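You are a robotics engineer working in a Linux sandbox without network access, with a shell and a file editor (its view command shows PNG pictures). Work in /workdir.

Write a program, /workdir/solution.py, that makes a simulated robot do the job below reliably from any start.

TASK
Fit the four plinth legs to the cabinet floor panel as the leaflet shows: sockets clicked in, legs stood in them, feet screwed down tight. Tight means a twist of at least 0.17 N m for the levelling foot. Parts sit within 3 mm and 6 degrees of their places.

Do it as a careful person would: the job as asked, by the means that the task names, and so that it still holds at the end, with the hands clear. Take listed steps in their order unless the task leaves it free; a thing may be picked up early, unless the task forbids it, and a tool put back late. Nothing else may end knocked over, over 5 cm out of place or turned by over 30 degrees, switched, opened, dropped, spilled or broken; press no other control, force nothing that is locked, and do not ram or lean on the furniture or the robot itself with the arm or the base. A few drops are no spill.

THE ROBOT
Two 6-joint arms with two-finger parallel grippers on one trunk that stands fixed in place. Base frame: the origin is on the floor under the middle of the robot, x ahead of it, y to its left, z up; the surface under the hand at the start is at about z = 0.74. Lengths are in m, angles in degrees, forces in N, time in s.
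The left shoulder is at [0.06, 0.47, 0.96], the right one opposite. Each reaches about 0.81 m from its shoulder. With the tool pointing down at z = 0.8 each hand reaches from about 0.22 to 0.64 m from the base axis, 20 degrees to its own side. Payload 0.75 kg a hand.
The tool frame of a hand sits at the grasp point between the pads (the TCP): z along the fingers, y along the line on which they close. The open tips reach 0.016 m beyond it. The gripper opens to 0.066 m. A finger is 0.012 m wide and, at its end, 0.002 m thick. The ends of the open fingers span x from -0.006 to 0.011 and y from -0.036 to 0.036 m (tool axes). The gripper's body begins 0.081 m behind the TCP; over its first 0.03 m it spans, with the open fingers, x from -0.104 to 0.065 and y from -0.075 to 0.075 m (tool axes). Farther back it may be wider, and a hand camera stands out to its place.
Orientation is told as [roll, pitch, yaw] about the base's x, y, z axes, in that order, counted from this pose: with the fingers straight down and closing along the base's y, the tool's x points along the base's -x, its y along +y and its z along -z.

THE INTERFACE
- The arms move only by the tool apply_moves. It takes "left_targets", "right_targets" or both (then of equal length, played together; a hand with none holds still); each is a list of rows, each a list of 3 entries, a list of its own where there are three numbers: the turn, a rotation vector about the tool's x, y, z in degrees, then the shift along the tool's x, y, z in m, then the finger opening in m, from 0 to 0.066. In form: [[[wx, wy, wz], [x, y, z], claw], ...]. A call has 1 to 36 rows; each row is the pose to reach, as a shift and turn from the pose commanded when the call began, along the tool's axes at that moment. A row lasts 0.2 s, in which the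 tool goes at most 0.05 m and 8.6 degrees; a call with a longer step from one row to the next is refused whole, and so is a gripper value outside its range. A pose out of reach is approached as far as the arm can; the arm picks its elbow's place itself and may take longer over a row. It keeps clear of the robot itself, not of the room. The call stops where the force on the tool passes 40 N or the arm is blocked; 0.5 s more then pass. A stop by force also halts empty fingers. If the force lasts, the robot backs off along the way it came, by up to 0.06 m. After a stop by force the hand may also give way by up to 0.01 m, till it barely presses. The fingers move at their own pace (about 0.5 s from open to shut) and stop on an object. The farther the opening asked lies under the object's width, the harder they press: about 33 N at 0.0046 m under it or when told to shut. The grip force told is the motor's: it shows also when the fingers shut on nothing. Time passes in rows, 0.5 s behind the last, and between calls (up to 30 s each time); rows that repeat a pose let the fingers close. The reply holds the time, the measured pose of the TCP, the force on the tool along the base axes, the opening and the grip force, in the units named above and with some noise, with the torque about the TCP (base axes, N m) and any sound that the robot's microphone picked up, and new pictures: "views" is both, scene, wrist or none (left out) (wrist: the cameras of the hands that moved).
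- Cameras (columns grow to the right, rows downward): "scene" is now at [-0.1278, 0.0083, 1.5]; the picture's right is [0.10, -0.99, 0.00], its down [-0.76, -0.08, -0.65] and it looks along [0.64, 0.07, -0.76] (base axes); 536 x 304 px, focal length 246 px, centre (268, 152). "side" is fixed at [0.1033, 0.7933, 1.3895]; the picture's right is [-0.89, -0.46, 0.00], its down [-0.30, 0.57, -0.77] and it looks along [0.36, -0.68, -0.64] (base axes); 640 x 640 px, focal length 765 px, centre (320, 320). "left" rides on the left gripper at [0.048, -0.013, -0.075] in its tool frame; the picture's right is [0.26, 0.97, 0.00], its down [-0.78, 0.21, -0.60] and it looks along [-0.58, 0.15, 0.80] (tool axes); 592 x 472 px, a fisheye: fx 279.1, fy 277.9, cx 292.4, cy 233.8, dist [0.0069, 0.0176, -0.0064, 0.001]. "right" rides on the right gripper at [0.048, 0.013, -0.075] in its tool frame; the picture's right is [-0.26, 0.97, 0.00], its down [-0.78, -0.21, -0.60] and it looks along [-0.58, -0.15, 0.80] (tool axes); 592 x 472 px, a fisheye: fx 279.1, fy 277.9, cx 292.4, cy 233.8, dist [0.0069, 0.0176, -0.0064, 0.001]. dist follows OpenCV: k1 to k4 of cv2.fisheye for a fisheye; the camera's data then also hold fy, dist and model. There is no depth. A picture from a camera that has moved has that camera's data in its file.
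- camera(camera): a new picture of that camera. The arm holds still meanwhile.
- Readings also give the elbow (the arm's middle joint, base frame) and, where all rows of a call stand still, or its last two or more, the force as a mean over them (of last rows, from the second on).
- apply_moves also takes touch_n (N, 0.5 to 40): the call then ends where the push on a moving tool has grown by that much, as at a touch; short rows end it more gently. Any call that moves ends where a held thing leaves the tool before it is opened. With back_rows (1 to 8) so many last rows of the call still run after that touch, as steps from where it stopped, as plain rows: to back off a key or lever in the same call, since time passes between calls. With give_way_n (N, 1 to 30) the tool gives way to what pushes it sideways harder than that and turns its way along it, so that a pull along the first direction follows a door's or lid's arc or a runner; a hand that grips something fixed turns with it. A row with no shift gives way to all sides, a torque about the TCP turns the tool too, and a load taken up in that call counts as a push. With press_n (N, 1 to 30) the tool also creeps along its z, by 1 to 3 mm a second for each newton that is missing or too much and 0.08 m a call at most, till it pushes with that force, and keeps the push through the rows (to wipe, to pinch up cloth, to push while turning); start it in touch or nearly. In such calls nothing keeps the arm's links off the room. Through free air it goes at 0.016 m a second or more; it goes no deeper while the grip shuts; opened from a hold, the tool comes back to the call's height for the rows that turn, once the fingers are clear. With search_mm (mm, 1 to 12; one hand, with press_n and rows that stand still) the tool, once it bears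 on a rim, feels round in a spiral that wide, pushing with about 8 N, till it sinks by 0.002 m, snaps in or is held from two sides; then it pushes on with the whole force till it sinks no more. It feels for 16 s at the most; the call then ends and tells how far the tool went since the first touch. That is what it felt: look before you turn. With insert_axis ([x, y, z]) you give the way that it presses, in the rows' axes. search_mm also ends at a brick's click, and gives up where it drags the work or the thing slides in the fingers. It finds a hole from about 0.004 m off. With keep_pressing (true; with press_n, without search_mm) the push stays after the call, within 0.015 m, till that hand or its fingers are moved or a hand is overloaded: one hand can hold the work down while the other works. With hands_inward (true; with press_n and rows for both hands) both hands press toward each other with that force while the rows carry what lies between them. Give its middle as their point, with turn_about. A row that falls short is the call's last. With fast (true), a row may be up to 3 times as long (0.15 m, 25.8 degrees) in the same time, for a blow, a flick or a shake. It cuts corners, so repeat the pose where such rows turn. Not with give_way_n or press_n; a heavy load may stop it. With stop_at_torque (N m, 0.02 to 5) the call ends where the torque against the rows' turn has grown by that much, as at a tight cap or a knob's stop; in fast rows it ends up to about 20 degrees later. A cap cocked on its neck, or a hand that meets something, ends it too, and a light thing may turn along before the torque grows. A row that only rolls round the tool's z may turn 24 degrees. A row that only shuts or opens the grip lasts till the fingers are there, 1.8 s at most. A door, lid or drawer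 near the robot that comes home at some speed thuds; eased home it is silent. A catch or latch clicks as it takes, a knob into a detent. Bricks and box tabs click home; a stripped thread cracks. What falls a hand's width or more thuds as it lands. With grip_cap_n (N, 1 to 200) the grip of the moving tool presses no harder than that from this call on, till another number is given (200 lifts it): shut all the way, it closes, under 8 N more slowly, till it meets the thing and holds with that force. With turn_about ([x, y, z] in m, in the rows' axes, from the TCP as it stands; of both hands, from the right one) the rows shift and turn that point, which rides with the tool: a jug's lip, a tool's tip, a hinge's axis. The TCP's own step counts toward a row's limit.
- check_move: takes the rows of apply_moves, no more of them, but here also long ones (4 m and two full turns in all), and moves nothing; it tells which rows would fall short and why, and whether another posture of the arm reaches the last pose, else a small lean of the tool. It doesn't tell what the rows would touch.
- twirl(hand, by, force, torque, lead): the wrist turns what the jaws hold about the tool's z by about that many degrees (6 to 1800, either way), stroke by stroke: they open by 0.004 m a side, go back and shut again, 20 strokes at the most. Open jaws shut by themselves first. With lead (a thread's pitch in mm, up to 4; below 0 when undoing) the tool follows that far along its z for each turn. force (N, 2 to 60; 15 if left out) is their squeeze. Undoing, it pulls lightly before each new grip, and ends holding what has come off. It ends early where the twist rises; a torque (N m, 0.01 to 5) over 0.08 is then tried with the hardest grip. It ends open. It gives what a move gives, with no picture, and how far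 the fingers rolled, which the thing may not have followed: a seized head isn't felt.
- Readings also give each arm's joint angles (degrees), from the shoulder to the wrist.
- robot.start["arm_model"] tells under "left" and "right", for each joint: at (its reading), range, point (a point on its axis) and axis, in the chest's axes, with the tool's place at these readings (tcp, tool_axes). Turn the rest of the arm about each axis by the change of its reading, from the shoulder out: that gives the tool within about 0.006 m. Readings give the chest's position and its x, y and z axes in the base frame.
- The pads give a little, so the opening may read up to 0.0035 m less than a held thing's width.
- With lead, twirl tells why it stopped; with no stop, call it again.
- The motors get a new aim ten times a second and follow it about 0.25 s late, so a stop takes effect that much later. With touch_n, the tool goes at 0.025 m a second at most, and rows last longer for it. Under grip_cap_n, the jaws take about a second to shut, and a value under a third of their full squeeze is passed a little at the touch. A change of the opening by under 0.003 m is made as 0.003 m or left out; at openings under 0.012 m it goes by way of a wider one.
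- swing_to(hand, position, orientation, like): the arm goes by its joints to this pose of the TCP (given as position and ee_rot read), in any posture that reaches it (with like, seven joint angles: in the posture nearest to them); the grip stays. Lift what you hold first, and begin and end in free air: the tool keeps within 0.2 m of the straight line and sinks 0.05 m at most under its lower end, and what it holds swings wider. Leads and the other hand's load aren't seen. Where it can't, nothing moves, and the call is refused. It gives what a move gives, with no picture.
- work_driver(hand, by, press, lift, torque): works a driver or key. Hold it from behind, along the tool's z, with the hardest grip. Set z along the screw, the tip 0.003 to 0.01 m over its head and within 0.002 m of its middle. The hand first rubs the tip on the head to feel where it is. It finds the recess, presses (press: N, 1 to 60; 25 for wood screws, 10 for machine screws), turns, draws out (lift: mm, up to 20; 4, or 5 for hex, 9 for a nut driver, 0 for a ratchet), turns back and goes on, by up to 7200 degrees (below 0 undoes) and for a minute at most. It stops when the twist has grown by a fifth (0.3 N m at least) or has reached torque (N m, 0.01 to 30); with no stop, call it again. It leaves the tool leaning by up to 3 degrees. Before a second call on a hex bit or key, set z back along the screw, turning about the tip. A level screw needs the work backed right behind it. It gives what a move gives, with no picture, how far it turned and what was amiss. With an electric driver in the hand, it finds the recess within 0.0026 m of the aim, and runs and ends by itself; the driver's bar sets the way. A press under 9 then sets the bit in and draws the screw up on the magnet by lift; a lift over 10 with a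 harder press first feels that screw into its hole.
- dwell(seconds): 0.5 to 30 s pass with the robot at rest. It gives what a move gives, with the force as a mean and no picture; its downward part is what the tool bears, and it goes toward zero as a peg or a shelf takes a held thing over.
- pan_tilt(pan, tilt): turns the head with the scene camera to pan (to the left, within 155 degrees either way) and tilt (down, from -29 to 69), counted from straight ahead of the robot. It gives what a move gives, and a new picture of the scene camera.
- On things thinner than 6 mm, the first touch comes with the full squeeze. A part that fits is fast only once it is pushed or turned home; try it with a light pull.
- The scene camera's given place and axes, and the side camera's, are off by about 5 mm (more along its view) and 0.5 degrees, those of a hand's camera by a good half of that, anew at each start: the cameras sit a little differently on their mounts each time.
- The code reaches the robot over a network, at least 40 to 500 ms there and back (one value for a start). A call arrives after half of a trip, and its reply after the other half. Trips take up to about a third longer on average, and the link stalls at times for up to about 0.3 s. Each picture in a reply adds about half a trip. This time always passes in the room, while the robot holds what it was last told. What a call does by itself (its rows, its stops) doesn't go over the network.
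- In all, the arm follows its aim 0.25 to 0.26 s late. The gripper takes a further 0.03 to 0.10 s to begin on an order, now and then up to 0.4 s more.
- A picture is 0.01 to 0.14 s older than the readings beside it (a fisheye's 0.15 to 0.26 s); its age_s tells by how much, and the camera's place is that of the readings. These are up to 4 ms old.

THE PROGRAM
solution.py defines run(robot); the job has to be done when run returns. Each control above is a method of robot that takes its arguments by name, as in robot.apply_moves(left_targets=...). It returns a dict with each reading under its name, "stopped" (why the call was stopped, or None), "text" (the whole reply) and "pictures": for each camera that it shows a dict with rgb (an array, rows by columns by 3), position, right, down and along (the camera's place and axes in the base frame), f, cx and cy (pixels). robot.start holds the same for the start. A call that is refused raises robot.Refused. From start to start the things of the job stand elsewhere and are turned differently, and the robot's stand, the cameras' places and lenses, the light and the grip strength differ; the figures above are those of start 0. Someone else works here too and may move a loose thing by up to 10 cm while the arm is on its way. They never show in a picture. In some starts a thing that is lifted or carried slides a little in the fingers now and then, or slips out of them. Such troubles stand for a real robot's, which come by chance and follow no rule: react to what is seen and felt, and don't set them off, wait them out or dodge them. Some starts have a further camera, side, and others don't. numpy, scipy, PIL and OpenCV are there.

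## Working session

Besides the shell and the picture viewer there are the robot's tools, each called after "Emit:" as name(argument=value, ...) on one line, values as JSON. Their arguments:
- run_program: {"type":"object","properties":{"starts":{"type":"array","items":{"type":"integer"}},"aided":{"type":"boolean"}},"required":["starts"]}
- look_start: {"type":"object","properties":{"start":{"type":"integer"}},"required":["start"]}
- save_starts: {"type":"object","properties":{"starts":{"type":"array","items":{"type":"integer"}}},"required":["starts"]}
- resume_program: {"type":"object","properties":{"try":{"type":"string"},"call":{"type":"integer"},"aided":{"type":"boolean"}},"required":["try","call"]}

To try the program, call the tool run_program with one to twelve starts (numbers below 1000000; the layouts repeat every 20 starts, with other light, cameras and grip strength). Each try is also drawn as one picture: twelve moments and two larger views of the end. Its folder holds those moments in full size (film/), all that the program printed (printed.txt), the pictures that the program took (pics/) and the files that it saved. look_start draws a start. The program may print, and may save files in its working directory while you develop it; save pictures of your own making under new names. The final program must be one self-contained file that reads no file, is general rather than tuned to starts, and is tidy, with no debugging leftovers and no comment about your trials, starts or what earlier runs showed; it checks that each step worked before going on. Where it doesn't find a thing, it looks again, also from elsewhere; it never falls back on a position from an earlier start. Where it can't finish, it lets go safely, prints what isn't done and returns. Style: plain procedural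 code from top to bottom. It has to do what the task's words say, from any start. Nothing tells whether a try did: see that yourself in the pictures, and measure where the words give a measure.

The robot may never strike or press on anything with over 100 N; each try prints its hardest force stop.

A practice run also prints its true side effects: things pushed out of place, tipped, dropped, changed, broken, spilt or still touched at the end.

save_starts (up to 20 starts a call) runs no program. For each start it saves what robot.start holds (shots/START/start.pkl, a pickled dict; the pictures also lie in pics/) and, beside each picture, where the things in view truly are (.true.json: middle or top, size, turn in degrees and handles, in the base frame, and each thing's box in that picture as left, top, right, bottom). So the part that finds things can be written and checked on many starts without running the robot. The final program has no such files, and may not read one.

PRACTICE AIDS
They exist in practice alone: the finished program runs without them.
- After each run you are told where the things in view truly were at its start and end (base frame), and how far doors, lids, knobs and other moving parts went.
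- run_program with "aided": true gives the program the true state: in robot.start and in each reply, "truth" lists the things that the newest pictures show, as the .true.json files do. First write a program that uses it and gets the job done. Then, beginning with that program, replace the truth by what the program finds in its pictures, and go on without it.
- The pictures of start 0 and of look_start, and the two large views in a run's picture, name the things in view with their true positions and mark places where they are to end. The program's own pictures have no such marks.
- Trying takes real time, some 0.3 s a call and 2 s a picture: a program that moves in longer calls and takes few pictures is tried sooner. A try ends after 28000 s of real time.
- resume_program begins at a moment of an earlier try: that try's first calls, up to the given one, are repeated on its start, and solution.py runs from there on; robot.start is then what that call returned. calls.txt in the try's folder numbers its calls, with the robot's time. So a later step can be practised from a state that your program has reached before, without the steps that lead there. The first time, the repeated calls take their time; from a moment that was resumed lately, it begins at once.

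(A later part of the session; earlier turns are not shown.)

Emit:
run_program(starts=[0,1,2,4,5,13], aided=true)

```text
start 0: the program ran to its end; ended at 1545 s after 893 calls; force stops 1, the hardest at 40 N; side effects: none; picture: runs/012_start0/film.png
truly, at the start (base frame, m): cabinet floor panel middle [0.529, 0.057, 0.749], turned -81.0 degrees; plinth leg middle [0.558, 0.435, 0.796], turned -107.0 degrees; plinth leg middle [0.542, -0.249, 0.796], turned -77.0 degrees; plinth leg middle [0.534, 0.357, 0.796], turned -107.0 degrees; plinth leg middle [0.56, -0.329, 0.796], turned -77.0 degrees; leg socket middle [0.396, 0.485, 0.776], turned -107.0 degrees; levelling foot middle [0.477, 0.46, 0.764], turned -107.0 degrees; leg socket middle [0.376, -0.287, 0.776], turned -77.0 degrees; levelling foot middle [0.459, -0.268, 0.764], turned -77.0 degrees; leg socket middle [0.371, 0.407, 0.776], turned -107.0 degrees; levelling foot middle [0.452, 0.382, 0.764], turned -107.0 degrees; leg socket middle [0.394, -0.367, 0.776], turned -77.0 degrees; levelling foot middle [0.477, -0.348, 0.764], turned -77.0 degrees; parts rack middle [0.465, 0.421, 0.754], turned -107.0 degrees; parts rack middle [0.468, -0.308, 0.754], turned -77.0 degrees
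truly, at the end (base frame, m): cabinet floor panel middle [0.383, 0.004, 0.749], turned -81.0 degrees; plinth leg middle [0.277, 0.144, 0.816], turned -82.0 degrees; plinth leg middle [0.489, -0.136, 0.816], turned -80.0 degrees; plinth leg middle [0.439, 0.17, 0.816], turned -80.0 degrees; plinth leg middle [0.327, -0.162, 0.816], turned -79.0 degrees; leg socket middle [0.439, 0.17, 0.767], turned -81.0 degrees; levelling foot middle [0.277, 0.144, 0.865], turned -112.0 degrees; leg socket middle [0.327, -0.162, 0.767], turned -81.0 degrees; levelling foot middle [0.489, -0.136, 0.865], turned -79.0 degrees; leg socket middle [0.278, 0.144, 0.767], turned -81.0 degrees; levelling foot middle [0.439, 0.17, 0.865], turned -110.0 degrees; leg socket middle [0.489, -0.136, 0.767], turned -81.0 degrees; levelling foot middle [0.327, -0.162, 0.865], turned -79.0 degrees; parts rack middle [0.461, 0.422, 0.754], turned -107.0 degrees; parts rack middle [0.455, -0.312, 0.754], turned -78.0 degrees
Done: four legs are fitted.

start 1: the program ran to its end; ended at 561 s after 348 calls; force stops 0; side effects: none; picture: runs/012_start1/film.png
truly, at the start (base frame, m): cabinet floor panel middle [0.505, 0.046, 0.749], turned -81.0 degrees; plinth leg middle [0.596, 0.421, 0.796], turned -113.0 degrees; plinth leg middle [0.667, -0.264, 0.796], turned -78.0 degrees; plinth leg middle [0.564, 0.346, 0.796], turned -113.0 degrees; plinth leg middle [0.684, -0.344, 0.796], turned -78.0 degrees; leg socket middle [0.44, 0.488, 0.776], turned -113.0 degrees; levelling foot middle [0.518, 0.454, 0.764], turned -113.0 degrees; leg socket middle [0.501, -0.3, 0.776], turned -78.0 degrees; levelling foot middle [0.584, -0.282, 0.764], turned -78.0 degrees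; leg socket middle [0.408, 0.413, 0.776], turned -113.0 degrees; levelling foot middle [0.486, 0.379, 0.764], turned -113.0 degrees; leg socket middle [0.518, -0.38, 0.776], turned -78.0 degrees; levelling foot middle [0.601, -0.362, 0.764], turned -78.0 degrees; parts rack middle [0.502, 0.417, 0.754], turned -113.0 degrees
truly, at the end (base frame, m): cabinet floor panel middle [0.411, 0.002, 0.749], turned -85.0 degrees; plinth leg middle [0.596, 0.421, 0.796], turned -113.0 degrees; plinth leg middle [0.506, -0.146, 0.816], turned -86.0 degrees; plinth leg middle [0.479, 0.164, 0.816], turned -86.0 degrees; plinth leg middle [0.683, -0.344, 0.796], turned -78.0 degrees; leg socket middle [0.479, 0.164, 0.767], turned -85.0 degrees; levelling foot middle [0.518, 0.454, 0.764], turned -113.0 degrees; leg socket middle [0.343, -0.16, 0.767], turned -85.0 degrees; levelling foot middle [0.582, -0.282, 0.764], turned -78.0 degrees; leg socket middle [0.315, 0.149, 0.767], turned -85.0 degrees; levelling foot middle [0.486, 0.379, 0.764], turned -113.0 degrees; leg socket middle [0.506, -0.145, 0.767], turned -86.0 degrees; levelling foot middle [0.6, -0.362, 0.764], turned -78.0 degrees; parts rack middle [0.591, -0.322, 0.754], turned -78.0 degrees; leaflet middle [0.793, 0.015, 0.873], turned -89.0 degrees; parts rack middle [0.502, 0.417, 0.754], turned -113.0 degrees
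Not done: the leg is not home 346 6

start 2: the program ran to its end; ended at 689 s after 418 calls; force stops 0; side effects: none; picture: runs/012_start2/film.png
truly, at the start (base frame, m): cabinet floor panel middle [0.506, 0.053, 0.749], turned -92.0 degrees; plinth leg middle [0.631, 0.46, 0.796], turned -82.0 degrees; plinth leg middle [0.564, -0.33, 0.796], turned -115.0 degrees; plinth leg middle [0.643, 0.379, 0.796], turned -82.0 degrees; plinth leg middle [0.53, -0.404, 0.796], turned -115.0 degrees; leg socket middle [0.463, 0.436, 0.776], turned -82.0 degrees; levelling foot middle [0.547, 0.448, 0.764], turned -82.0 degrees; leg socket middle [0.41, -0.259, 0.776], turned -115.0 degrees; levelling foot middle [0.487, -0.294, 0.764], turned -115.0 degrees; leg socket middle [0.475, 0.354, 0.776], turned -82.0 degrees; levelling foot middle [0.559, 0.367, 0.764], turned -82.0 degrees; leg socket middle [0.375, -0.333, 0.776], turned -115.0 degrees; levelling foot middle [0.453, -0.369, 0.764], turned -115.0 degrees; parts rack middle [0.553, 0.407, 0.754], turned -82.0 degrees
truly, at the end (base frame, m): cabinet floor panel middle [0.425, 0.027, 0.749], turned -96.0 degrees; plinth leg middle [0.361, 0.19, 0.816], turned -98.0 degrees; plinth leg middle [0.489, -0.137, 0.816], turned -97.0 degrees; plinth leg middle [0.524, 0.171, 0.816], turned -98.0 degrees; plinth leg middle [0.326, -0.118, 0.816], turned -98.0 degrees; leg socket middle [0.524, 0.171, 0.767], turned -96.0 degrees; levelling foot middle [0.544, 0.449, 0.764], turned -82.0 degrees; leg socket middle [0.326, -0.118, 0.767], turned -96.0 degrees; levelling foot middle [0.483, -0.297, 0.764], turned -114.0 degrees; leg socket middle [0.361, 0.19, 0.767], turned -96.0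 degrees; levelling foot middle [0.556, 0.368, 0.764], turned -82.0 degrees; leg socket middle [0.489, -0.137, 0.767], turned -97.0 degrees; levelling foot middle [0.45, -0.373, 0.764], turned -113.0 degrees; parts rack middle [0.466, -0.335, 0.754], turned -113.0 degrees; parts rack middle [0.549, 0.408, 0.754], turned -82.0 degrees
Not done: the leg is not home 416 8

start 4: the program ran to its end; ended at 469 s after 343 calls; force stops 0; side effects: none; picture: runs/012_start4/film.png
truly, at the start (base frame, m): cabinet floor panel middle [0.481, 0.043, 0.749], turned -95.0 degrees; plinth leg middle [0.65, 0.417, 0.796], turned -90.0 degrees; plinth leg middle [0.564, -0.28, 0.796], turned -92.0 degrees; plinth leg middle [0.649, 0.335, 0.796], turned -90.0 degrees; plinth leg middle [0.562, -0.362, 0.796], turned -92.0 degrees; leg socket middle [0.48, 0.418, 0.776], turned -90.0 degrees; levelling foot middle [0.565, 0.417, 0.764], turned -90.0 degrees; leg socket middle [0.394, -0.275, 0.776], turned -92.0 degrees; levelling foot middle [0.479, -0.277, 0.764], turned -92.0 degrees; leg socket middle [0.479, 0.336, 0.776], turned -90.0 degrees; levelling foot middle [0.564, 0.335, 0.764], turned -90.0 degrees; leg socket middle [0.392, -0.357, 0.776], turned -92.0 degrees; levelling foot middle [0.477, -0.359, 0.764], turned -92.0 degrees; parts rack middle [0.564, 0.376, 0.754], turned -90.0 degrees; parts rack middle [0.478, -0.318, 0.754], turned -92.0 degrees
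truly, at the end (base frame, m): cabinet floor panel middle [0.434, 0.034, 0.749], turned -95.0 degrees; plinth leg middle [0.65, 0.417, 0.796], turned -90.0 degrees; plinth leg middle [0.503, -0.128, 0.816], turned -95.0 degrees; plinth leg middle [0.529, 0.181, 0.816], turned -95.0 degrees; plinth leg middle [0.562, -0.363, 0.796], turned -91.0 degrees; leg socket middle [0.529, 0.181, 0.767], turned -95.0 degrees; levelling foot middle [0.565, 0.417, 0.764], turned -90.0 degrees; leg socket middle [0.339, -0.114, 0.767], turned -95.0 degrees; levelling foot middle [0.478, -0.279, 0.764], turned -91.0 degrees; leg socket middle [0.366, 0.195, 0.767], turned -95.0 degrees; levelling foot middle [0.564, 0.335, 0.764], turned -90.0 degrees; leg socket middle [0.503, -0.128, 0.767], turned -95.0 degrees; levelling foot middle [0.477, -0.361, 0.764], turned -91.0 degrees; parts rack middle [0.477, -0.32, 0.754], turned -91.0 degrees; leaflet middle [0.831, 0.033, 0.873], turned -85.0 degrees; parts rack middle [0.564, 0.376, 0.754], turned -90.0 degrees
Not done: the leg is not home 341 6

start 5: the program ran to its end; ended at 1549 s after 847 calls; force stops 0; side effects: none; picture: runs/012_start5/film.png
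truly, at the start (base frame, m): cabinet floor panel middle [0.5, 0.036, 0.749], turned -96.0 degrees; plinth leg middle [0.538, 0.437, 0.796], turned -113.0 degrees; plinth leg middle [0.519, -0.289, 0.796], turned -94.0 degrees; plinth leg middle [0.506, 0.362, 0.796], turned -113.0 degrees; plinth leg middle [0.513, -0.371, 0.796], turned -94.0 degrees; leg socket middle [0.381, 0.504, 0.776], turned -113.0 degrees; levelling foot middle [0.46, 0.471, 0.764], turned -113.0 degrees; leg socket middle [0.349, -0.278, 0.776], turned -94.0 degrees; levelling foot middle [0.434, -0.283, 0.764], turned -94.0 degrees; leg socket middle [0.349, 0.429, 0.776], turned -113.0 degrees; levelling foot middle [0.428, 0.395, 0.764], turned -113.0 degrees; leg socket middle [0.344, -0.359, 0.776], turned -94.0 degrees; levelling foot middle [0.428, -0.365, 0.764], turned -94.0 degrees; parts rack middle [0.444, 0.433, 0.754], turned -113.0 degrees; parts rack middle [0.431, -0.324, 0.754], turned -94.0 degrees
truly, at the end (base frame, m): cabinet floor panel middle [0.507, 0.017, 0.749], turned -96.0 degrees; plinth leg middle [0.442, 0.18, 0.816], turned -96.0 degrees; plinth leg middle [0.571, -0.146, 0.816], turned -97.0 degrees; plinth leg middle [0.605, 0.162, 0.816], turned -96.0 degrees; plinth leg middle [0.408, -0.128, 0.816], turned -95.0 degrees; leg socket middle [0.605, 0.162, 0.767], turned -96.0 degrees; levelling foot middle [0.442, 0.18, 0.865], turned -96.0 degrees; leg socket middle [0.408, -0.128, 0.767], turned -95.0 degrees; levelling foot middle [0.571, -0.146, 0.865], turned -97.0 degrees; leg socket middle [0.442, 0.18, 0.767], turned -96.0 degrees; levelling foot middle [0.605, 0.162, 0.865], turned -97.0 degrees; leg socket middle [0.571, -0.146,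 0.767], turned -97.0 degrees; levelling foot middle [0.408, -0.128, 0.865], turned -95.0 degrees; parts rack middle [0.441, 0.434, 0.754], turned -113.0 degrees; parts rack middle [0.423, -0.326, 0.754], turned -94.0 degrees
Done: four legs are fitted.

start 13: the program ran to its end; ended at 1119 s after 676 calls; force stops 0; side effects: cl leg0 on the floor; cl foot0 on the floor; picture: runs/012_start13/film.png
truly, at the start (base frame, m): cabinet floor panel middle [0.542, 0.037, 0.749], turned -93.0 degrees; plinth leg middle [0.562, 0.406, 0.796], turned -105.0 degrees; plinth leg middle [0.589, -0.25, 0.796], turned -78.0 degrees; plinth leg middle [0.541, 0.327, 0.796], turned -105.0 degrees; plinth leg middle [0.606, -0.33, 0.796], turned -78.0 degrees; leg socket middle [0.398, 0.45, 0.776], turned -105.0 degrees; levelling foot middle [0.48, 0.428, 0.764], turned -105.0 degrees; leg socket middle [0.423, -0.286, 0.776], turned -78.0 degrees; levelling foot middle [0.506, -0.268, 0.764], turned -78.0 degrees; leg socket middle [0.377, 0.371, 0.776], turned -105.0 degrees; levelling foot middle [0.459, 0.349, 0.764], turned -105.0 degrees; leg socket middle [0.44, -0.366, 0.776], turned -78.0 degrees; levelling foot middle [0.523, -0.348, 0.764], turned -78.0 degrees; parts rack middle [0.47, 0.389, 0.754], turned -105.0 degrees; parts rack middle [0.514, -0.308, 0.754], turned -78.0 degrees
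truly, at the end (base frame, m): cabinet floor panel middle [0.432, 0.033, 0.749], turned -98.0 degrees; plinth leg middle [0.828, 0.095, 0.019], turned 50.0 degrees; plinth leg middle [0.492, -0.132, 0.816], turned -98.0 degrees; plinth leg middle [0.507, 0.051, 0.778], turned 42.0 degrees; plinth leg middle [0.329, -0.11, 0.816], turned -98.0 degrees; leg socket middle [0.534, 0.175, 0.767], turned -98.0 degrees; levelling foot middle [0.851, 0.042, 0.025], turned 56.0 degrees; leg socket middle [0.329, -0.11, 0.767], turned -98.0 degrees; levelling foot middle [0.492, -0.132, 0.865], turned -68.0 degrees; leg socket middle [0.372, 0.197, 0.767], turned -98.0 degrees; levelling foot middle [0.538, 0.013, 0.783], turned 42.0 degrees; leg socket middle [0.492, -0.132, 0.767], turned -98.0 degrees; levelling foot middle [0.519, -0.35, 0.764], turned -77.0 degrees; parts rack middle [0.461, 0.39, 0.754], turned -105.0 degrees; parts rack middle [0.51, -0.31, 0.754], turned -77.0 degrees
Not done: the foot is not home 674 11
```

```bash
cd /workdir; python3 dev/ev.py 012 | sed 's/the [a-z]* tool went since the first touch/went/' | cut -c1-200; for s in 1 2 4; do grep "seated" runs/012_start$s/trace.txt | tail -3; done
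```

```text
== 012_start0 ['Done: four legs are fitted.']
     moved panel 148-149 t=207.7 [-16.  -5.] 0.0
     moved panel 149-150 t=208.8 [-11.  -5.] 0.0
     moved panel 150-151 t=210.0 [-11.  -5.] 0.0
     moved panel 151-152 t=211.2 [-9. -4.] 0.0
     moved panel 152-153 t=212.4 [-12.  -4.] 0.0
     moved panel 153-154 t=213.5 [-13.  -5.] 0.0
     moved panel 154-155 t=214.7 [-13.  -5.] 0.0
     moved panel 155-156 t=215.9 [-10.  -5.] 1.0
     moved panel 156-157 t=217.1 [-12.  -4.] -1.0
     moved panel 157-158 t=218.2 [-11.  -4.] 1.0
     moved panel 158-159 t=219.5 [-12.  -4.] 0.0
 829 L    move 7 [-17.3 19.3 21.5]  -> [345.8 5.2 776.7] [-0.5 -20.8 8.0] F [-0.9 -1.6 3.9] g 64.40 stopped in row 7 (left hand): the force on the tool passed its limit at 40 N (the readings are from 
 839 L  find panel <516.8 52.8 yaw 13.8> 62 0.12 2 trim [1.1 -0.6 -2.7] FAILED
 865 L  find panel <527.4 32.9 yaw 10.2> 84 0.15 2 trim [0.2 0.4 -3.6] FAILED
 891 L  find panel <533.4 29.9 yaw 9.2> 162 0.28 2 trim [0.4 0.1 0.5] FAILED
== 012_start1 ['Not done: the leg is not home 346 6']
     moved panel 157-158 t=260.9 [-13.  -6.] 0.0
     moved panel 158-159 t=262.4 [-11.  -4.] 0.0
     moved panel 159-160 t=264.1 [-13.  -5.] 0.0
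     moved panel 160-161 t=265.7 [-9. -6.] -1.0
     moved panel 161-162 t=267.2 [-11.  -6.] -1.0
     moved panel 162-163 t=268.8 [-14.  -6.] 0.0
     moved panel 163-164 t=270.3 [-10.  -5.] -1.0
 283 L  held leg [-1.7 0.4 0.7] [3.7 -0.1 10.2] 95 0.93 32.60 
 329 R  held leg [-1.4 0.3 0.7] [3.3 -0.4 8.3] 93 0.90 32.30 
== 012_start2 ['Not done: the leg is not home 416 8']
     moved panel 149-150 t=252.6 [-16.  -5.] -1.0
     moved panel 150-151 t=254.1 [-11.  -3.] 0.0
     moved panel 151-152 t=255.5 [-11.  -4.] -1.0
     moved panel 152-153 t=257.0 [-11.  -4.] -1.0
     moved panel 153-154 t=258.4 [-11.  -4.] 0.0
     moved panel 154-155 t=259.9 [-12.  -4.] -1.0
 416 R  find panel <425.1 28.6 yaw -6.5> 339 0.75 2 trim [-0.3 -0.1 -0.9] FAILED
== 012_start4 ['Not done: the leg is not home 341 6']
     moved panel 158-159 t=218.6 [-13.  -2.] 0.0
     moved panel 159-160 t=219.8 [-12.  -3.] 0.0
     moved panel 160-161 t=220.8 [-7. -1.] 0.0
     moved panel 161-162 t=222.1 [-10.  -3.] 0.0
 196 L  held socket [0.8 0.2 2.6] [0.3 2.0 -0.1] 42 1.00 35.90 
 280 L  held leg [-0.5 0.7 -0.5] [-2.9 -1.7 -7.6] 108 0.93 32.40 
== 012_start5 ['Done: four legs are fitted.']
     moved panel 152-153 t=222.8 [-16.  -1.] 0.0
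     moved panel 153-154 t=224.0 [-13.  -2.] 0.0
     moved panel 154-155 t=225.2 [-11.  -1.] 0.0
     moved panel 155-156 t=226.4 [-9. -2.] 0.0
     moved panel 156-157 t=227.6 [-11.  -2.] -1.0
     moved panel 834-835 t=1531.1 [13. -3.] -1.0
     moved panel 835-836 t=1532.9 [24. -3.] 0.0
     moved panel 836-837 t=1534.3 [20. -2.] 0.0
     moved panel 838-839 t=1536.5 [11. -1.] 1.0
 362 L  held leg [-0.8 0.4 -0.7] [2.9 -0.9 8.5] 104 0.97 32.50 
== 012_start13 ['Not done: the foot is not home 674 11']
     moved panel 147-148 t=218.6 [-17.  -2.] -1.0
     moved panel 148-149 t=219.8 [-12.   0.] 0.0
     moved panel 149-150 t=221.0 [-12.   0.] 0.0
     moved panel 150-151 t=222.2 [-11.  -1.] 0.0
     moved panel 151-152 t=223.4 [-13.  -2.] 0.0
     moved panel 152-153 t=224.7 [-12.  -1.] 0.0
     moved panel 153-154 t=225.8 [-12.   0.] 1.0
     moved panel 154-155 t=227.1 [-12.  -2.] 0.0
     moved panel 155-156 t=228.3 [-11.  -1.] 0.0
     moved panel 664-665 t=1105.3 [13.  5.] -5.0
     heard 665 thud, thud, thud
     heard 666 thud, thud, thud
 324 R  held leg [-0.9 -1.3 -1.3] [-4.3 -0.9 -9.4] 81 0.82 32.30 
 665 L    move 6 [0.0 0.0 0.0] [1, [-0.009, 0.003, 1.0]] -> [346.6 183.9 899.7] [-0.3 0.2 10.8] F [0.1 -0.6 -1.0] g 38.70 heard: thud, thud, thud | stopped in row 6 (left hand): the held thing left th
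 674 L  find panel <429.0 26.0 yaw -9.1> 126 0.65 2 trim [-0.0 -0.1 -0.1] FAILED
 261 R  seated socket <-0.0 0.1 -0.1 yaw -0.4 lean 0.3> 60 0.95
 301 L  seated leg <-3.1 -1.6 1.1 yaw -2.8 lean 1.3> 70 0.62
 346 R  seated leg <-3.2 0.3 0.7 yaw -9.6 lean 1.3> 67 0.60
 291 L  seated leg <-4.3 -0.8 2.4 yaw -5.9 lean 1.1> 82 0.73
 333 R  seated leg <-0.2 -0.4 -1.0 yaw -3.3 lean 0.8> 75 0.67
 375 L  seated leg <-0.3 -0.1 -0.7 yaw -0.4 lean 0.6> 68 0.61
 256 R  seated socket <-0.0 0.0 -0.1 yaw 0.1 lean 0.3> 60 0.95
 298 L  seated leg <-2.8 -0.5 1.6 yaw -6.2 lean 0.8> 72 0.64
 341 R  seated leg <-3.4 0.8 1.2 yaw 2.0 lean 1.2> 65 0.58
```

```bash
cd /workdir; awk '$1>570' runs/012_start13/trace.txt | cut -c1-190; echo; awk '$1>815' runs/012_start0/trace.txt | cut -c1-190 | tail -14
```

```text
 576 R   twirl <490.5 -133.1 855.0 yaw 38.2 lean 0.2> 1.00 [-0.4 1.7 39.6] fingers rolled: 140.0 | strokes: 2
 584 R   twirl <490.7 -133.1 853.5 yaw 50.4 lean 0.1> 1.00 [1.3 -0.3 29.8] fingers rolled: 140.0 | strokes: 2
 591 R   twirl <490.3 -132.9 852.7 yaw 61.4 lean 0.1> 0.97 [-0.1 1.2 36.1] fingers rolled: 140.0 | strokes: 2
 599 R   twirl <490.7 -133.3 851.2 yaw 72.1 lean 0.2> 1.00 [1.1 0.6 33.5] fingers rolled: 140.0 | strokes: 2
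 607 R   twirl <490.6 -133.0 850.4 yaw 83.1 lean 0.1> 0.96 [1.8 4.2 42.6] fingers rolled: 140.0 | strokes: 2
 613 R   twirl <490.5 -133.0 849.1 yaw 96.0 lean 0.2> 1.00 [-0.3 0.8 31.8] fingers rolled: 140.0 | strokes: 2
 619 R   twirl <490.8 -133.1 847.5 yaw 106.6 lean 0.2> 1.00 [-1.7 -0.8 29.4] fingers rolled: 99.0 | strokes: 3 | stopped: the twist at the wrist rose to the torque asked for
 626 R   twirl <488.1 -134.6 847.1 yaw 116.8 lean 0.1> 0.97 [-2.3 -0.8 33.0] fingers rolled: 12.0 | strokes: 2 | stopped: the twist at the wrist rose to the torque asked for
 631 R  find panel <414.5 25.4 yaw -3.0> 137 1.00 1 trim [-0.0 -0.1 -0.2] 
 631 R  seated foot <-0.1 0.1 0.2 yaw 0.8 lean 0.2> 66 0.94
 631 -    truth levelling foot [0.492, -0.131, 0.865] -62.00 0 [0.846, 0.883]
 637 L  search rack <488.7 383.3 yaw 9.1> 0.99 1.00
 637 L  find rack <489.4 384.8 yaw 11.1> 70 1.00 1 trim [0.1 -0.3 1.6] 
 640 L  find rack <488.5 384.9 yaw 13.1> 70 1.00 1 trim [0.1 -0.2 0.4] 
 640 L  part foot <-0.3 -0.0 0.0 yaw 0.4> 70 1.00 
 643 L  part foot <-0.4 -0.1 0.0 yaw 0.3> 70 1.00 
 643 L take foot 1 (-1, 1) [-0.0 -0.0 -15.0]
 646 L  grasped [0.8 0.7 -0.5] [0.1 0.0 0.1] 49.90
 654 L  held foot [0.3 0.1 -0.2] [-0.2 -0.4 0.1] 39 0.78 49.90 
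 654 L  find panel <415.4 22.1 yaw -4.2> 198 0.96 1 trim [-0.1 0.0 -0.2] 
 656 L  held foot [0.0 -0.0 0.1] [-0.1 -0.1 0.1] 46 0.92 49.90 
 656 L  find panel <417.7 22.6 yaw -4.2> 202 0.97 1 trim [-0.0 -0.3 -0.5] 
 663 L   at <0.8 0.2 21.3 yaw 0.3 lean 0.3>
 664 L    move 8 [0.0 0.0 0.0] [7, [-0.009, 0.003, 1.0]] -> [347.2 183.8 895.8] [-0.5 0.2 11.2] F [-0.6 -0.2 11.5] g 49.90 
 664 L   gap -13.57 <0.7 0.3 8.4 yaw 0.1 lean 0.4>
 665 L    move 6 [0.0 0.0 0.0] [1, [-0.009, 0.003, 1.0]] -> [346.6 183.9 899.7] [-0.3 0.2 10.8] F [0.1 -0.6 -1.0] g 38.70 heard: thud, thud, thud | stopped in row 6 (left hand): the held thi
 674 L  find panel <429.0 26.0 yaw -9.1> 126 0.65 2 trim [-0.0 -0.1 -0.1] FAILED
Not done: the foot is not home 674 11

 829 L    move 7 [-17.3 19.3 21.5]  -> [345.8 5.2 776.7] [-0.5 -20.8 8.0] F [-0.9 -1.6 3.9] g 64.40 stopped in row 7 (left hand): the force on the tool passed its limit at 40 N (the readings
 839 L  find panel <516.8 52.8 yaw 13.8> 62 0.12 2 trim [1.1 -0.6 -2.7] FAILED
 839 L  search panel <384.5 2.2 yaw 10.4> 0.13 0.47
 839 L  find panel <373.4 1.4 yaw 9.0> 324 0.94 1 trim [0.1 -0.1 0.3] 
 839 L push back <149.3 28.8 0.0 yaw 0.1>
 865 L  find panel <527.4 32.9 yaw 10.2> 84 0.15 2 trim [0.2 0.4 -3.6] FAILED
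 865 L  search panel <384.5 2.2 yaw 11.7> 0.13 0.47
 865 L  find panel <373.2 1.3 yaw 9.0> 336 0.94 1 trim [0.2 -0.1 0.5] 
 865 L push back <149.6 28.7 0.0 yaw 0.0>
 891 L  find panel <533.4 29.9 yaw 9.2> 162 0.28 2 trim [0.4 0.1 0.5] FAILED
 891 L  search panel <384.5 2.2 yaw 11.7> 0.12 0.48
 891 L  find panel <373.1 1.0 yaw 9.0> 332 0.94 1 trim [0.1 -0.1 0.3] 
Done: four legs are fitted.
```

```bash
cd /workdir; ls; ls dev runs | head -80; wc -l dev/*.py solution.py; cat dev/build.sh
```

```text
dev
pics
runs
shots
solution.py
start0
tmp
dev:
a_head.py
b_vision.py
build.sh
c_arm.py
d_task.py
e1.py
e2.py
e3.py
e4.py
e5.py
ev.py
geo.py
lib0.py
mont.py
off.sh
replay.py
t_off.py
vis0.py
x1.py
z_dev.py

runs:
003_start0
004_start0
005_start0
005_start3
005_start9
006_start13
006_start4
006_start9
007_start3
008_start3
009_start3
010_start13
010_start3
011_start13
011_start3
012_start0
012_start1
012_start13
012_start2
012_start4
012_start5
   121 dev/a_head.py
   305 dev/b_vision.py
   185 dev/c_arm.py
   471 dev/d_task.py
    21 dev/e1.py
    33 dev/e2.py
    21 dev/e3.py
    12 dev/e4.py
    23 dev/e5.py
    19 dev/ev.py
    25 dev/geo.py
    52 dev/lib0.py
    15 dev/mont.py
    51 dev/replay.py
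    31 dev/t_off.py
   105 dev/vis0.py
    51 dev/x1.py
    85 dev/z_dev.py
  1167 solution.py
  2793 total
#!/bin/bash
# dev/build.sh [final] : joins the pieces into solution.py
cd /workdir
if [ "$1" = final ]; then cat dev/a_head.py dev/b_vision.py dev/c_arm.py dev/d_task.py | grep -v '# DEV' > solution.py
else cat dev/a_head.py dev/b_vision.py dev/c_arm.py dev/d_task.py dev/z_dev.py $1 > solution.py; fi
python3 -c "import ast;ast.parse(open('/workdir/solution.py').read())"
```

```bash
cd /workdir; cat dev/a_head.py dev/b_vision.py
```

```text
"""Fit the four plinth legs to the cabinet floor panel: sockets, then legs, then feet.

Poses are 4x4 matrices in the base frame, lengths are in m and angles in degrees.
A thing's own frame has z up and x along the rack or across the panel.
"""
import math

import cv2
import numpy as np
from scipy.optimize import least_squares
from scipy.spatial import ConvexHull
from scipy.spatial.transform import Rotation

inv = np.linalg.inv
norm = np.linalg.norm


# ---------------------------------------------------------------- poses

def pose(shift=(0, 0, 0), turn=(0, 0, 0)):
    result = np.eye(4)
    result[:3, :3] = Rotation.from_rotvec(np.array(turn, float), degrees=True).as_matrix()
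    result[:3, 3] = shift
    return result


def flat(x, y, z, yaw=0.0):
    return pose((x, y, z), (0, 0, yaw))


def turn_about(point, turn):
    return pose(point, turn) @ pose(-np.asarray(point))


def carry(frame, points):
    return np.asarray(points) @ frame[:3, :3].T + frame[:3, 3]


def turn_of(frame):
    return Rotation.from_matrix(frame[:3, :3]).as_rotvec(degrees=True)


def yaw_of(frame):
    """Heading of a frame, taken from its y axis."""
    return math.degrees(math.atan2(-frame[0, 1], frame[1, 1]))


def lean_of(frame):
    return math.degrees(math.acos(min(1.0, frame[2, 2])))


def wrap(angle, period):
    return (angle + period / 2) % period - period / 2


def polygon(sides, radius, phase=0.0):
    angles = np.radians(phase + np.arange(sides) * 360 / sides)
    return radius * np.stack([np.cos(angles), np.sin(angles)], 1)


def rectangle(half_x, half_y):
    return np.array([(half_x, half_y), (-half_x, half_y), (-half_x, -half_y), (half_x, -half_y)])


# ---------------------------------------------------------------- the kit and the robot

TABLE_Z = 0.74
PANEL_Z = TABLE_Z + 0.018
RACK_Z = TABLE_Z + 0.028
PANEL_HALF = (0.1325, 0.21)
RACK_HALF = (0.125, 0.082)
CORNER = (0.082, 0.155)
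HOLES = [(sx * CORNER[0], sy * CORNER[1] + dy) for sx in (-1, 1) for sy in (-1, 1) for dy in (-0.015, 0.015)]
RACK_ROWS = {"socket": (-0.085, 0.0), "foot": (0.0, -0.022), "leg": (0.085, -0.024)}
RACK_COLUMN = 0.041

# Each kind is a list of upright prisms (outline, bottom, top) and a list of openings (outline, height).
PRISMS = {
    "panel": [(rectangle(*PANEL_HALF), -0.018, 0.0)],
    "socket": [(polygon(48, 0.028), 0.0, 0.005), (polygon(6, 0.0215), 0.005, 0.028)],
    "leg": [(polygon(48, 0.017), 0.024, 0.105)],
    "whole leg": [(polygon(6, 0.0149), 0.0, 0.024), (polygon(48, 0.017), 0.024, 0.105)],
    "foot": [(polygon(12, 0.026), 0.0228, 0.036)],
}
OPENINGS = {
    "panel": [(polygon(16, 0.00525) + hole, 0.0) for hole in HOLES],
    "socket": [(polygon(6, 0.0155), 0.028)],
    "leg": [(polygon(32, 0.0124), 0.105)],
    "whole leg": [(polygon(32, 0.0124), 0.105)],
    "foot": [],
}

HANDS = ("left", "right")
SIDE = {"left": 1, "right": -1}
DOWN = pose(turn=(0, 180, 0))
WRIST = (0.0, 0.0, -0.2)
OPEN = 0.066

# A finger in tool axes, in mm, with y counted outward from its pad.
FINGER_EDGES = [((9.1, 0, 16), (-0.7, 0, 16), (0, -1, 1)),
                ((-0.7, 0, 16), (-25, 6.8, -51.1), (-1, -1, 0)),
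                ((9.1, 2.1, 16), (17.6, 20.3, -26.1), (1, 1, 0))]
FINGER_HULLS = [[(-0.7, 0, 16), (9.1, 0, 16), (-0.7, 2.1, 16), (9.1, 2.1, 16), (26, 0, -65), (26, 37, -65),
                 (-30, 8, -65), (-30, 37, -65), (-12, 0, -65)],
                [(x, y, z) for x, z in ((20, -42), (33, -48), (40, -60), (40, -85), (-30, -85), (-30, -65)) for y in (0, 38)]]

LONGEST_REACH = 0.59
OFFSET_SPREAD = (0.7, 0.8, 0.1, 1.0, 3.0, 2.0, 3.0)
WIDE, FINE = (32, 20, 12, 6, 3, 2), (14, 8, 4, 2, 2)

# For each kind, above its origin: where it is gripped and where it ends. Above the panel: where its origin
# ends up and where it stands as it begins to enter.
GRIP_Z = {"socket": 0.024, "leg": 0.087, "foot": 0.041}
GRIP_WIDTH = {"socket": 0.036, "leg": 0.033, "foot": 0.049}
GRIP_YAWS = {"socket": (0, -60, 60), "leg": (0, -20, 20, -40, 40), "foot": (-15, 15, -45, 45)}
SYMMETRY = {"socket": 180, "leg": 60, "foot": 30}
SEAT_Z = {"socket": 0.0, "leg": 0.005, "foot": 0.088}
ENTRY_Z = {"socket": 0.011, "leg": 0.028, "foot": 0.110}
CARRY_Z = {"socket": 0.91, "leg": 0.98, "foot": 0.97}
CLEAR_Z = 0.96
FOOT_TORQUE = 0.33


# ---------------------------------------------------------------- pictures

def pixels(view, points):
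    """Where points, given in the camera's frame, show in the picture."""
    x, y, z = np.moveaxis(points, -1, 0)
    if view.get("model") == "fisheye":
        radius = np.maximum(np.hypot(x, y), 1e-9)
        angle = np.arctan2(radius, z)
        scale = angle * np.polyval([*view["dist"][::-1], 1], np.minimum(angle, 1.5) ** 2) / radius
    else:
        scale = 1 / np.maximum(z, 1e-6)
    return np.stack([view["cx"] + view["f"] * x * scale, view["cy"] + view.get("fy", view["f"]) * y * scale], -1)


def fisheye_rays(view, spots):
    x, y = (spots[..., 0] - view["cx"]) / view["f"], (spots[..., 1] - view["cy"]) / view["fy"]
    bent = np.maximum(np.hypot(x, y), 1e-9)
    angle = bent
    for _ in range(6):
        angle = bent / np.polyval([*view["dist"][::-1], 1], angle ** 2)
    return np.stack([x * np.sin(angle) / bent, y * np.sin(angle) / bent, np.cos(angle)], -1)


def sample(image, spots):
    """Image values at pixel positions of any shape; 0 outside the image."""
    listed = np.clip(spots.reshape(-1, 2), -10, 5000).astype(np.float32)
    padded = np.vstack([listed, np.zeros((-len(listed) % 512 or 512, 2), np.float32)]).reshape(-1, 512, 2)
    values = cv2.remap(image, padded, None, cv2.INTER_LINEAR)
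    return values.reshape(-1, *image.shape[2:])[:len(listed)].reshape(spots.shape[:-1] + image.shape[2:])


def ramp(values, low, high):
    return np.clip((values - low) / (high - low), 0, 1)


def stated_pose(picture):
    stated = pose(picture["position"])
    stated[:3, :3] = Rotation.from_matrix(np.array([picture[axis] for axis in ("right", "down", "along")]).T).as_matrix()
    return stated


# Edge channels, as mixes of red, green and blue: parts against wood or panel, plain shade, panel against wood.
AGAINST_GROUND, SHADE, WHITENESS = range(3)
CHANNELS = np.array([(1.4, 0.3, -0.7), (0.3, 0.4, 0.3), (-0.3, 0.2, 1.1)], np.float32).T


def make_view(picture, blockers=()):
    """A picture with its colours scaled by the table's, and with what is known to block the sight."""
    rgb = picture["rgb"].astype(np.float32)
    red, green, blue = np.moveaxis(rgb, -1, 0)
    wooden = (red > 60) & (blue < 0.64 * red) & (green > 0.55 * red) & (green < 0.9 * red)
    table = np.median(rgb[wooden], 0) if wooden.sum() > 500 else np.array([180, 139, 90])
    image = (rgb / table * (1.0, 0.77, 0.5)).astype(np.float32)
    red, _, blue = np.moveaxis(cv2.GaussianBlur(image, (0, 0), 0.7), -1, 0)
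    warm = ramp((red - blue) / (red + 0.05), 0.2, 0.32)
    colours = {"wood": warm * ramp(red, 0.35, 0.5),
               "white": (1 - warm) * ramp(red, 0.7, 0.9),
               "dark": 1 - ramp(red, 0.4, 0.55),
               "grey": (1 - warm) * ramp(red, 0.25, 0.38) * (1 - ramp(red, 0.8, 1.0))}
    colours["plastic"] = np.maximum(colours["dark"], colours["grey"])
    colours["ground"] = np.maximum(colours["wood"], colours["white"])
    view = dict(picture, image=image @ CHANNELS, blockers=list(blockers))
    clear = np.ones(red.shape, np.float32)
    if view.get("model") == "fisheye":
        spots = np.moveaxis(np.mgrid[1.5:red.shape[1]:4, 1.5:red.shape[0]:4], 0, -1).swapaxes(0, 1)
        rays = fisheye_rays(view, spots)
        free = ~hidden(rays.reshape(-1, 3), view["blockers"]).reshape(spots.shape[:2]) & (rays[..., 2] > 0.53)
        clear = cv2.resize(free.astype(np.float32), red.shape[::-1])
    view["colours"] = {name: ((2.5 * share - 1.5) * clear).astype(np.float32) for name, share in colours.items()}
    view["clear"] = clear
    return view


# ---------------------------------------------------------------- shapes as a camera sees them

def hull(points, margin):
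    """The planes round a convex body, moved outward by the margin."""
    planes = np.unique(ConvexHull(points).equations.round(7), axis=0)
    return planes - (0, 0, 0, margin)


def prism_hull(outline, bottom, top, margin):
    outline = outline[::max(1, len(outline) // 24)]
    return hull([(x, y, z) for x, y in outline for z in (bottom, top)], margin)


OUTER_HULLS = {kind: [prism_hull(*prism, 0.0008) for prism in prisms] for kind, prisms in PRISMS.items()}
INNER_HULLS = {kind: [prism_hull(*prism, -0.0003) for prism in prisms] for kind, prisms in PRISMS.items()}


def finger_hulls(opening):
    return [hull((np.array(points) / 1000 + (0, opening / 2, 0)) * (1, side, 1), 0.0008)
            for points in FINGER_HULLS for side in (-1, 1)]


def placed(hulls, frame):
    return [planes @ inv(frame) for planes in hulls]


def hidden(points, hulls):
    """Which points, given in the camera's frame, lie behind or within one of the bodies."""
    result = np.zeros(len(points), bool)
    for planes in hulls:
        slope = points @ planes[:, :3].T
        crossing = -planes[:, 3] / np.where(np.abs(slope) < 1e-12, 1e-12, slope)
        enter = np.where(slope < 0, crossing, 0).max(1)
        leave = np.where(slope >= 0, crossing, 1).min(1)
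        result |= np.maximum(enter, 0) < np.minimum(leave, 1)
    return result


def along_edge(start, end, outward, channel, sign, spacing):
    """Rows of: point, direction, outward direction, colour channel, sign of the outward step (0: either),
    and whether the edge surely shows."""
    start, end = np.array(start, float), np.array(end, float)
    length = norm(end - start)
    count = max(1, round(length / spacing))
    rows = np.tile(np.r_[start, (end - start) / length, outward, channel, sign, channel != SHADE], (count, 1))
    rows[:, :3] += (np.arange(count)[:, None] + 0.5) / count * (end - start)
    return rows


def edges_of(kind, eye):
    """The edges of one thing that show from the eye, in the thing's frame."""
    found = []
    for index, (outline, bottom, top) in enumerate(PRISMS[kind]):
        contour, crease = (AGAINST_GROUND, 1, 0.0025), (SHADE, -1, 0.0025)
        if kind == "panel":
            contour = crease = (WHITENESS, -1, 0.004)
        elif (kind, index) == ("whole leg", 0):
            contour = (AGAINST_GROUND, 0, 0.0012)
        ends = np.roll(outline, -1, 0)
        normals = (ends - outline)[:, ::-1] * (1, -1)
        facing = ((eye[:2] - outline) * normals).sum(1) > 0
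        upper, lower = (top, bottom) if eye[2] > top else (bottom, top)
        rows = []
        for i, (a, b) in enumerate(zip(outline, ends)):
            outward = (*normals[i] / norm(normals[i]), 0)
            if not facing[i] or kind in ("panel", "socket"):
                rows.append(along_edge((*a, upper), (*b, upper), outward, *(crease if facing[i] else contour)))
            if facing[i] and kind != "panel":
                rows.append(along_edge((*a, lower), (*b, lower), outward, *contour))
            if facing[i] != facing[i - 1] and kind != "panel":
                rows.append(along_edge((*a, bottom), (*a, top), (*a / norm(a), 0), *contour))
        rows = np.vstack(rows)
        others = placed([planes for k, planes in enumerate(INNER_HULLS[kind]) if k != index], pose(-eye))
        found.append(rows[~hidden(rows[:, :3] - eye, others)])
    for outline, height in OPENINGS[kind] if eye[2] > PRISMS[kind][-1][2] else []:
        for a, b in zip(outline, np.roll(outline, -1, 0)):
            inward = (b - a)[::-1] * (-1, 1) / norm(b - a)
            found.append(along_edge((*a, height), (*b, height), (*inward, 0), *crease))
    return np.vstack(found)


def group_edges(group, eye):
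    """The edges of a group, a list of (kind, pose), that show from the eye."""
    bodies = [placed(OUTER_HULLS[kind], pose(-eye) @ frame) if kind != "panel" else [] for kind, frame in group]
    found = []
    for index, (kind, frame) in enumerate(group):
        rows = edges_of(kind, carry(inv(frame), eye))
        rows[:, :9] = (rows[:, :9].reshape(-1, 3) @ frame[:3, :3].T).reshape(-1, 9)
        rows[:, :3] += frame[:3, 3]
        found.append(rows[~hidden(rows[:, :3] - eye, sum(bodies[:index] + bodies[index + 1:], []))])
    rows = np.vstack(found)
    rows[:, 11] *= ~hidden(3 * (rows[:, :3] + 0.003 * rows[:, 6:9] - eye), sum(bodies, []))
    return rows


def finger_edges(opening):
    rows = []
    for side in (-1, 1):
        for start, end, outward in FINGER_EDGES:
            a, b = ((np.array(point) / 1000 + (0, opening / 2, 0)) * (1, side, 1) for point in (start, end))
            rows.append(along_edge(a, b, np.array(outward) * (1, side, 1), AGAINST_GROUND, 1, norm(b - a) / 16)[2:-2])
    return np.vstack(rows)


# ---------------------------------------------------------------- fine fit to edges

def match_edges(view, rows, frame, reach, blockers):
    """For each visible edge point: the nearest like step in the picture, within reach (pixels)."""
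    points = carry(frame, rows[:, :3])
    spots = pixels(view, points)
    height, width = view["clear"].shape
    visible = ((spots > 4) & (spots < (width - 5, height - 5))).all(1) & (points[:, 2] > 0.53 * norm(points, axis=1))
    visible &= ~hidden(points, blockers)
    rows, spots = rows[visible], spots[visible]
    tangent = pixels(view, carry(frame, rows[:, :3] + 1e-4 * rows[:, 3:6])) - spots
    tangent /= np.maximum(norm(tangent, axis=1, keepdims=True), 1e-12)
    normal = tangent[:, ::-1] * (1, -1)
    outward = pixels(view, carry(frame, rows[:, :3] + 1e-4 * rows[:, 6:9])) - spots
    normal *= np.where((outward * normal).sum(1) < 0, -1, 1)[:, None]
    offsets = np.arange(-reach - 1.5, reach + 1.6, 0.5)
    lines = spots[:, None] + offsets[:, None] * normal[:, None]
    profile = sum(sample(view["image"], lines + k * tangent[:, None]) for k in (-1, 0, 1)) / 3
    profile = profile[np.arange(len(rows)), :, rows[:, 9].astype(int)]
    step = profile[:, 4:] - profile[:, :-4]
    step = np.where(rows[:, 10:11] == 0, np.abs(step), step * rows[:, 10:11])
    contrast = step / (profile[:, 4:] + profile[:, :-4] + 0.3)
    before, peak, after, offsets = step[:, :-2], step[:, 1:-1], step[:, 2:], offsets[3:-3]
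    merit = np.minimum(contrast[:, 1:-1], 0.2) * np.exp(-(offsets / reach) ** 2)
    merit *= (peak >= before) & (peak > after) & (contrast[:, 1:-1] > 0.03)
    if blockers:
        rows[:, 11] *= sample(view["clear"], spots + 4 * normal) > 0.5
        merit *= (sample(view["clear"], lines[:, 3:-3]) > 0.3) | (reach <= 4)
    best = np.arange(len(rows)), merit.argmax(1)
    bend = np.minimum(before[best] - 2 * peak[best] + after[best], -1e-9)
    found = offsets[best[1]] + 0.25 * np.clip((before[best] - after[best]) / bend, -1, 1)
    weight = np.where(merit[best] > 0, ramp(contrast[:, 1:-1][best], 0.02, 0.1), 0)
    return rows, spots + found[:, None] * normal, normal, weight


def fit_edges(view, edges, place, spread, reaches, blockers=None):
    """Find the numbers x, expected within +-spread, for which the edges at place(x) match the picture.

    edges(eye) lists the edges and place(x) is their pose in the camera's frame. Returns x, how many
    points of the outlines match and what share of the visible ones that is.
    """
    blockers = view["blockers"] if blockers is None else blockers
    spread = np.array(spread, float)
    x = np.zeros(len(spread))
    for reach in reaches:
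        frame = place(x * spread)
        rows, targets, normal, weight = match_edges(view, edges(inv(frame)[:3, 3]), frame, reach, blockers)
        if (weight > 0).sum() < 8:
            return x * spread, 0, 0.0
        tolerance = max(0.5, reach / 4)

        def misfit(values):
            return ((pixels(view, carry(place(values * spread), rows[:, :3])) - targets) * normal).sum(1)

        for _ in range(4):
            error = misfit(x)
            slope = np.stack([(misfit(x + nudge) - error) / 0.01 for nudge in np.eye(len(x)) * 0.01], 1)
            trust = weight / (1 + (error / tolerance) ** 2) / (1.5 * tolerance) ** 2
            x = x - np.linalg.solve(slope.T @ (slope * trust[:, None]) + np.eye(len(x)), slope.T @ (trust * error) + x)
    matched = ((weight > 0) & (np.abs(misfit(x)) < 1.2))[rows[:, 11] > 0]
    trace_fit(view, rows, targets, weight, misfit(x), place(x * spread))  # DEV
    return x * spread, int(matched.sum()), matched.sum() / max(len(matched), 16)


# ---------------------------------------------------------------- coarse search by colour

def colour_probes(group, eye):
    """Points on and round a group, with the colour that each should show: {(colour, z): [(x, y, weight)]}."""
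    listed = []
    for kind, frame in group:
        if kind == "panel":
            for colour, margin, z in (("white", -0.009, 0.0), ("wood", 0.012, -0.018)):
                corners = rectangle(PANEL_HALF[0] + margin, PANEL_HALF[1] + margin)
                rim = [a + (b - a) * t for a, b in zip(corners, np.roll(corners, -1, 0)) for t in np.arange(12) / 12]
                listed += [(colour, carry(frame, (x, y, z)), 1.0) for x, y in rim]
            continue
        if kind == "leg":
            inner = [("plastic", (x, y, z)) for z in (0.026, 0.103) for x, y in polygon(8, 0.012)]
            inner += [("grey", (x, y, 0.03)) for x, y in polygon(4, 0.01, 45)]
            outer = [(x, y, z) for z in (0.024, 0.104) for x, y in polygon(16, 0.024)]
        else:
            radius, z = (0.022, 0.004) if kind == "socket" else (0.019, 0.033)
            inner = [("dark", (x, y, z)) for x, y in np.vstack([polygon(9, radius), polygon(3, 0.008)])]
            outer = [(x, y, z - 0.003) for x, y in polygon(16, radius + 0.014)]
        listed += [(colour, carry(frame, point), 1.0) for colour, point in inner]
        listed += [("ground", carry(frame, point), 1.0) for point in outer]
    bodies = [planes for kind, frame in group if kind != "panel"
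              for planes in placed(OUTER_HULLS[kind], pose(-eye) @ frame)]
    covered = hidden(np.array([point - eye for _, point, _ in listed]) * 1.5, bodies)
    probes = {}
    for (colour, point, weight), behind in zip(listed, covered):
        if colour in ("dark", "grey", "plastic") or not behind:
            probes.setdefault((colour, round(point[2], 3)), []).append((point[0], point[1], weight))
    return probes


def search(view, camera, group, guess, span, turn, cell=0.003):
    """The best place for a group within span (x, y) and turn of the guess.

    Returns the place, the score there (1 is a full match, 0 none) and the share of it that is in sight.
    """
    probes = colour_probes(group, carry(inv(guess), camera[:3, 3]))
    radius = max(math.hypot(x, y) for points in probes.values() for x, y, _ in points)
    border = int(radius / cell) + 2
    nx, ny = (int(half / cell) + 1 for half in span)
    grid = np.moveaxis(np.mgrid[-nx - border:nx + border + 1, -ny - border:ny + border + 1, 0:1], 0, -1)[:, :, 0] * cell
    maps = {}
    for colour, z in probes:
        spots = pixels(view, carry(inv(camera), grid + guess[:3, 3] + (0, 0, z)))
        maps[colour, z] = cv2.blur(sample(view["colours"][colour], spots), (3, 3))
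    total = sum(weight for points in probes.values() for _, _, weight in points)
    steps = int(turn / math.degrees(2 * cell / radius))
    best, best_score = guess, -1.0
    for yaw in yaw_of(guess) + np.linspace(-turn, turn, 2 * steps + 1) * (steps > 0):
        score = np.zeros((2 * nx + 1, 2 * ny + 1), np.float32)
        rotation = flat(0, 0, 0, yaw)[:2, :2]
        for key, points in probes.items():
            for x, y, weight in points:
                i, j = np.rint(rotation @ (x, y) / cell).astype(int) + border
                score += weight * maps[key][i:i + 2 * nx + 1, j:j + 2 * ny + 1]
        i, j = np.unravel_index(score.argmax(), score.shape)
        if score[i, j] / total > best_score:
            best_score = float(score[i, j] / total)
            best = flat(*guess[:3, 3] + ((i - nx) * cell, (j - ny) * cell, 0), yaw)
    points = np.array([(x, y, z) for (_, z), listed in probes.items() for x, y, _ in listed])
    return best, best_score, float(sample(view["clear"], pixels(view, carry(inv(camera) @ best, points))).mean())
```

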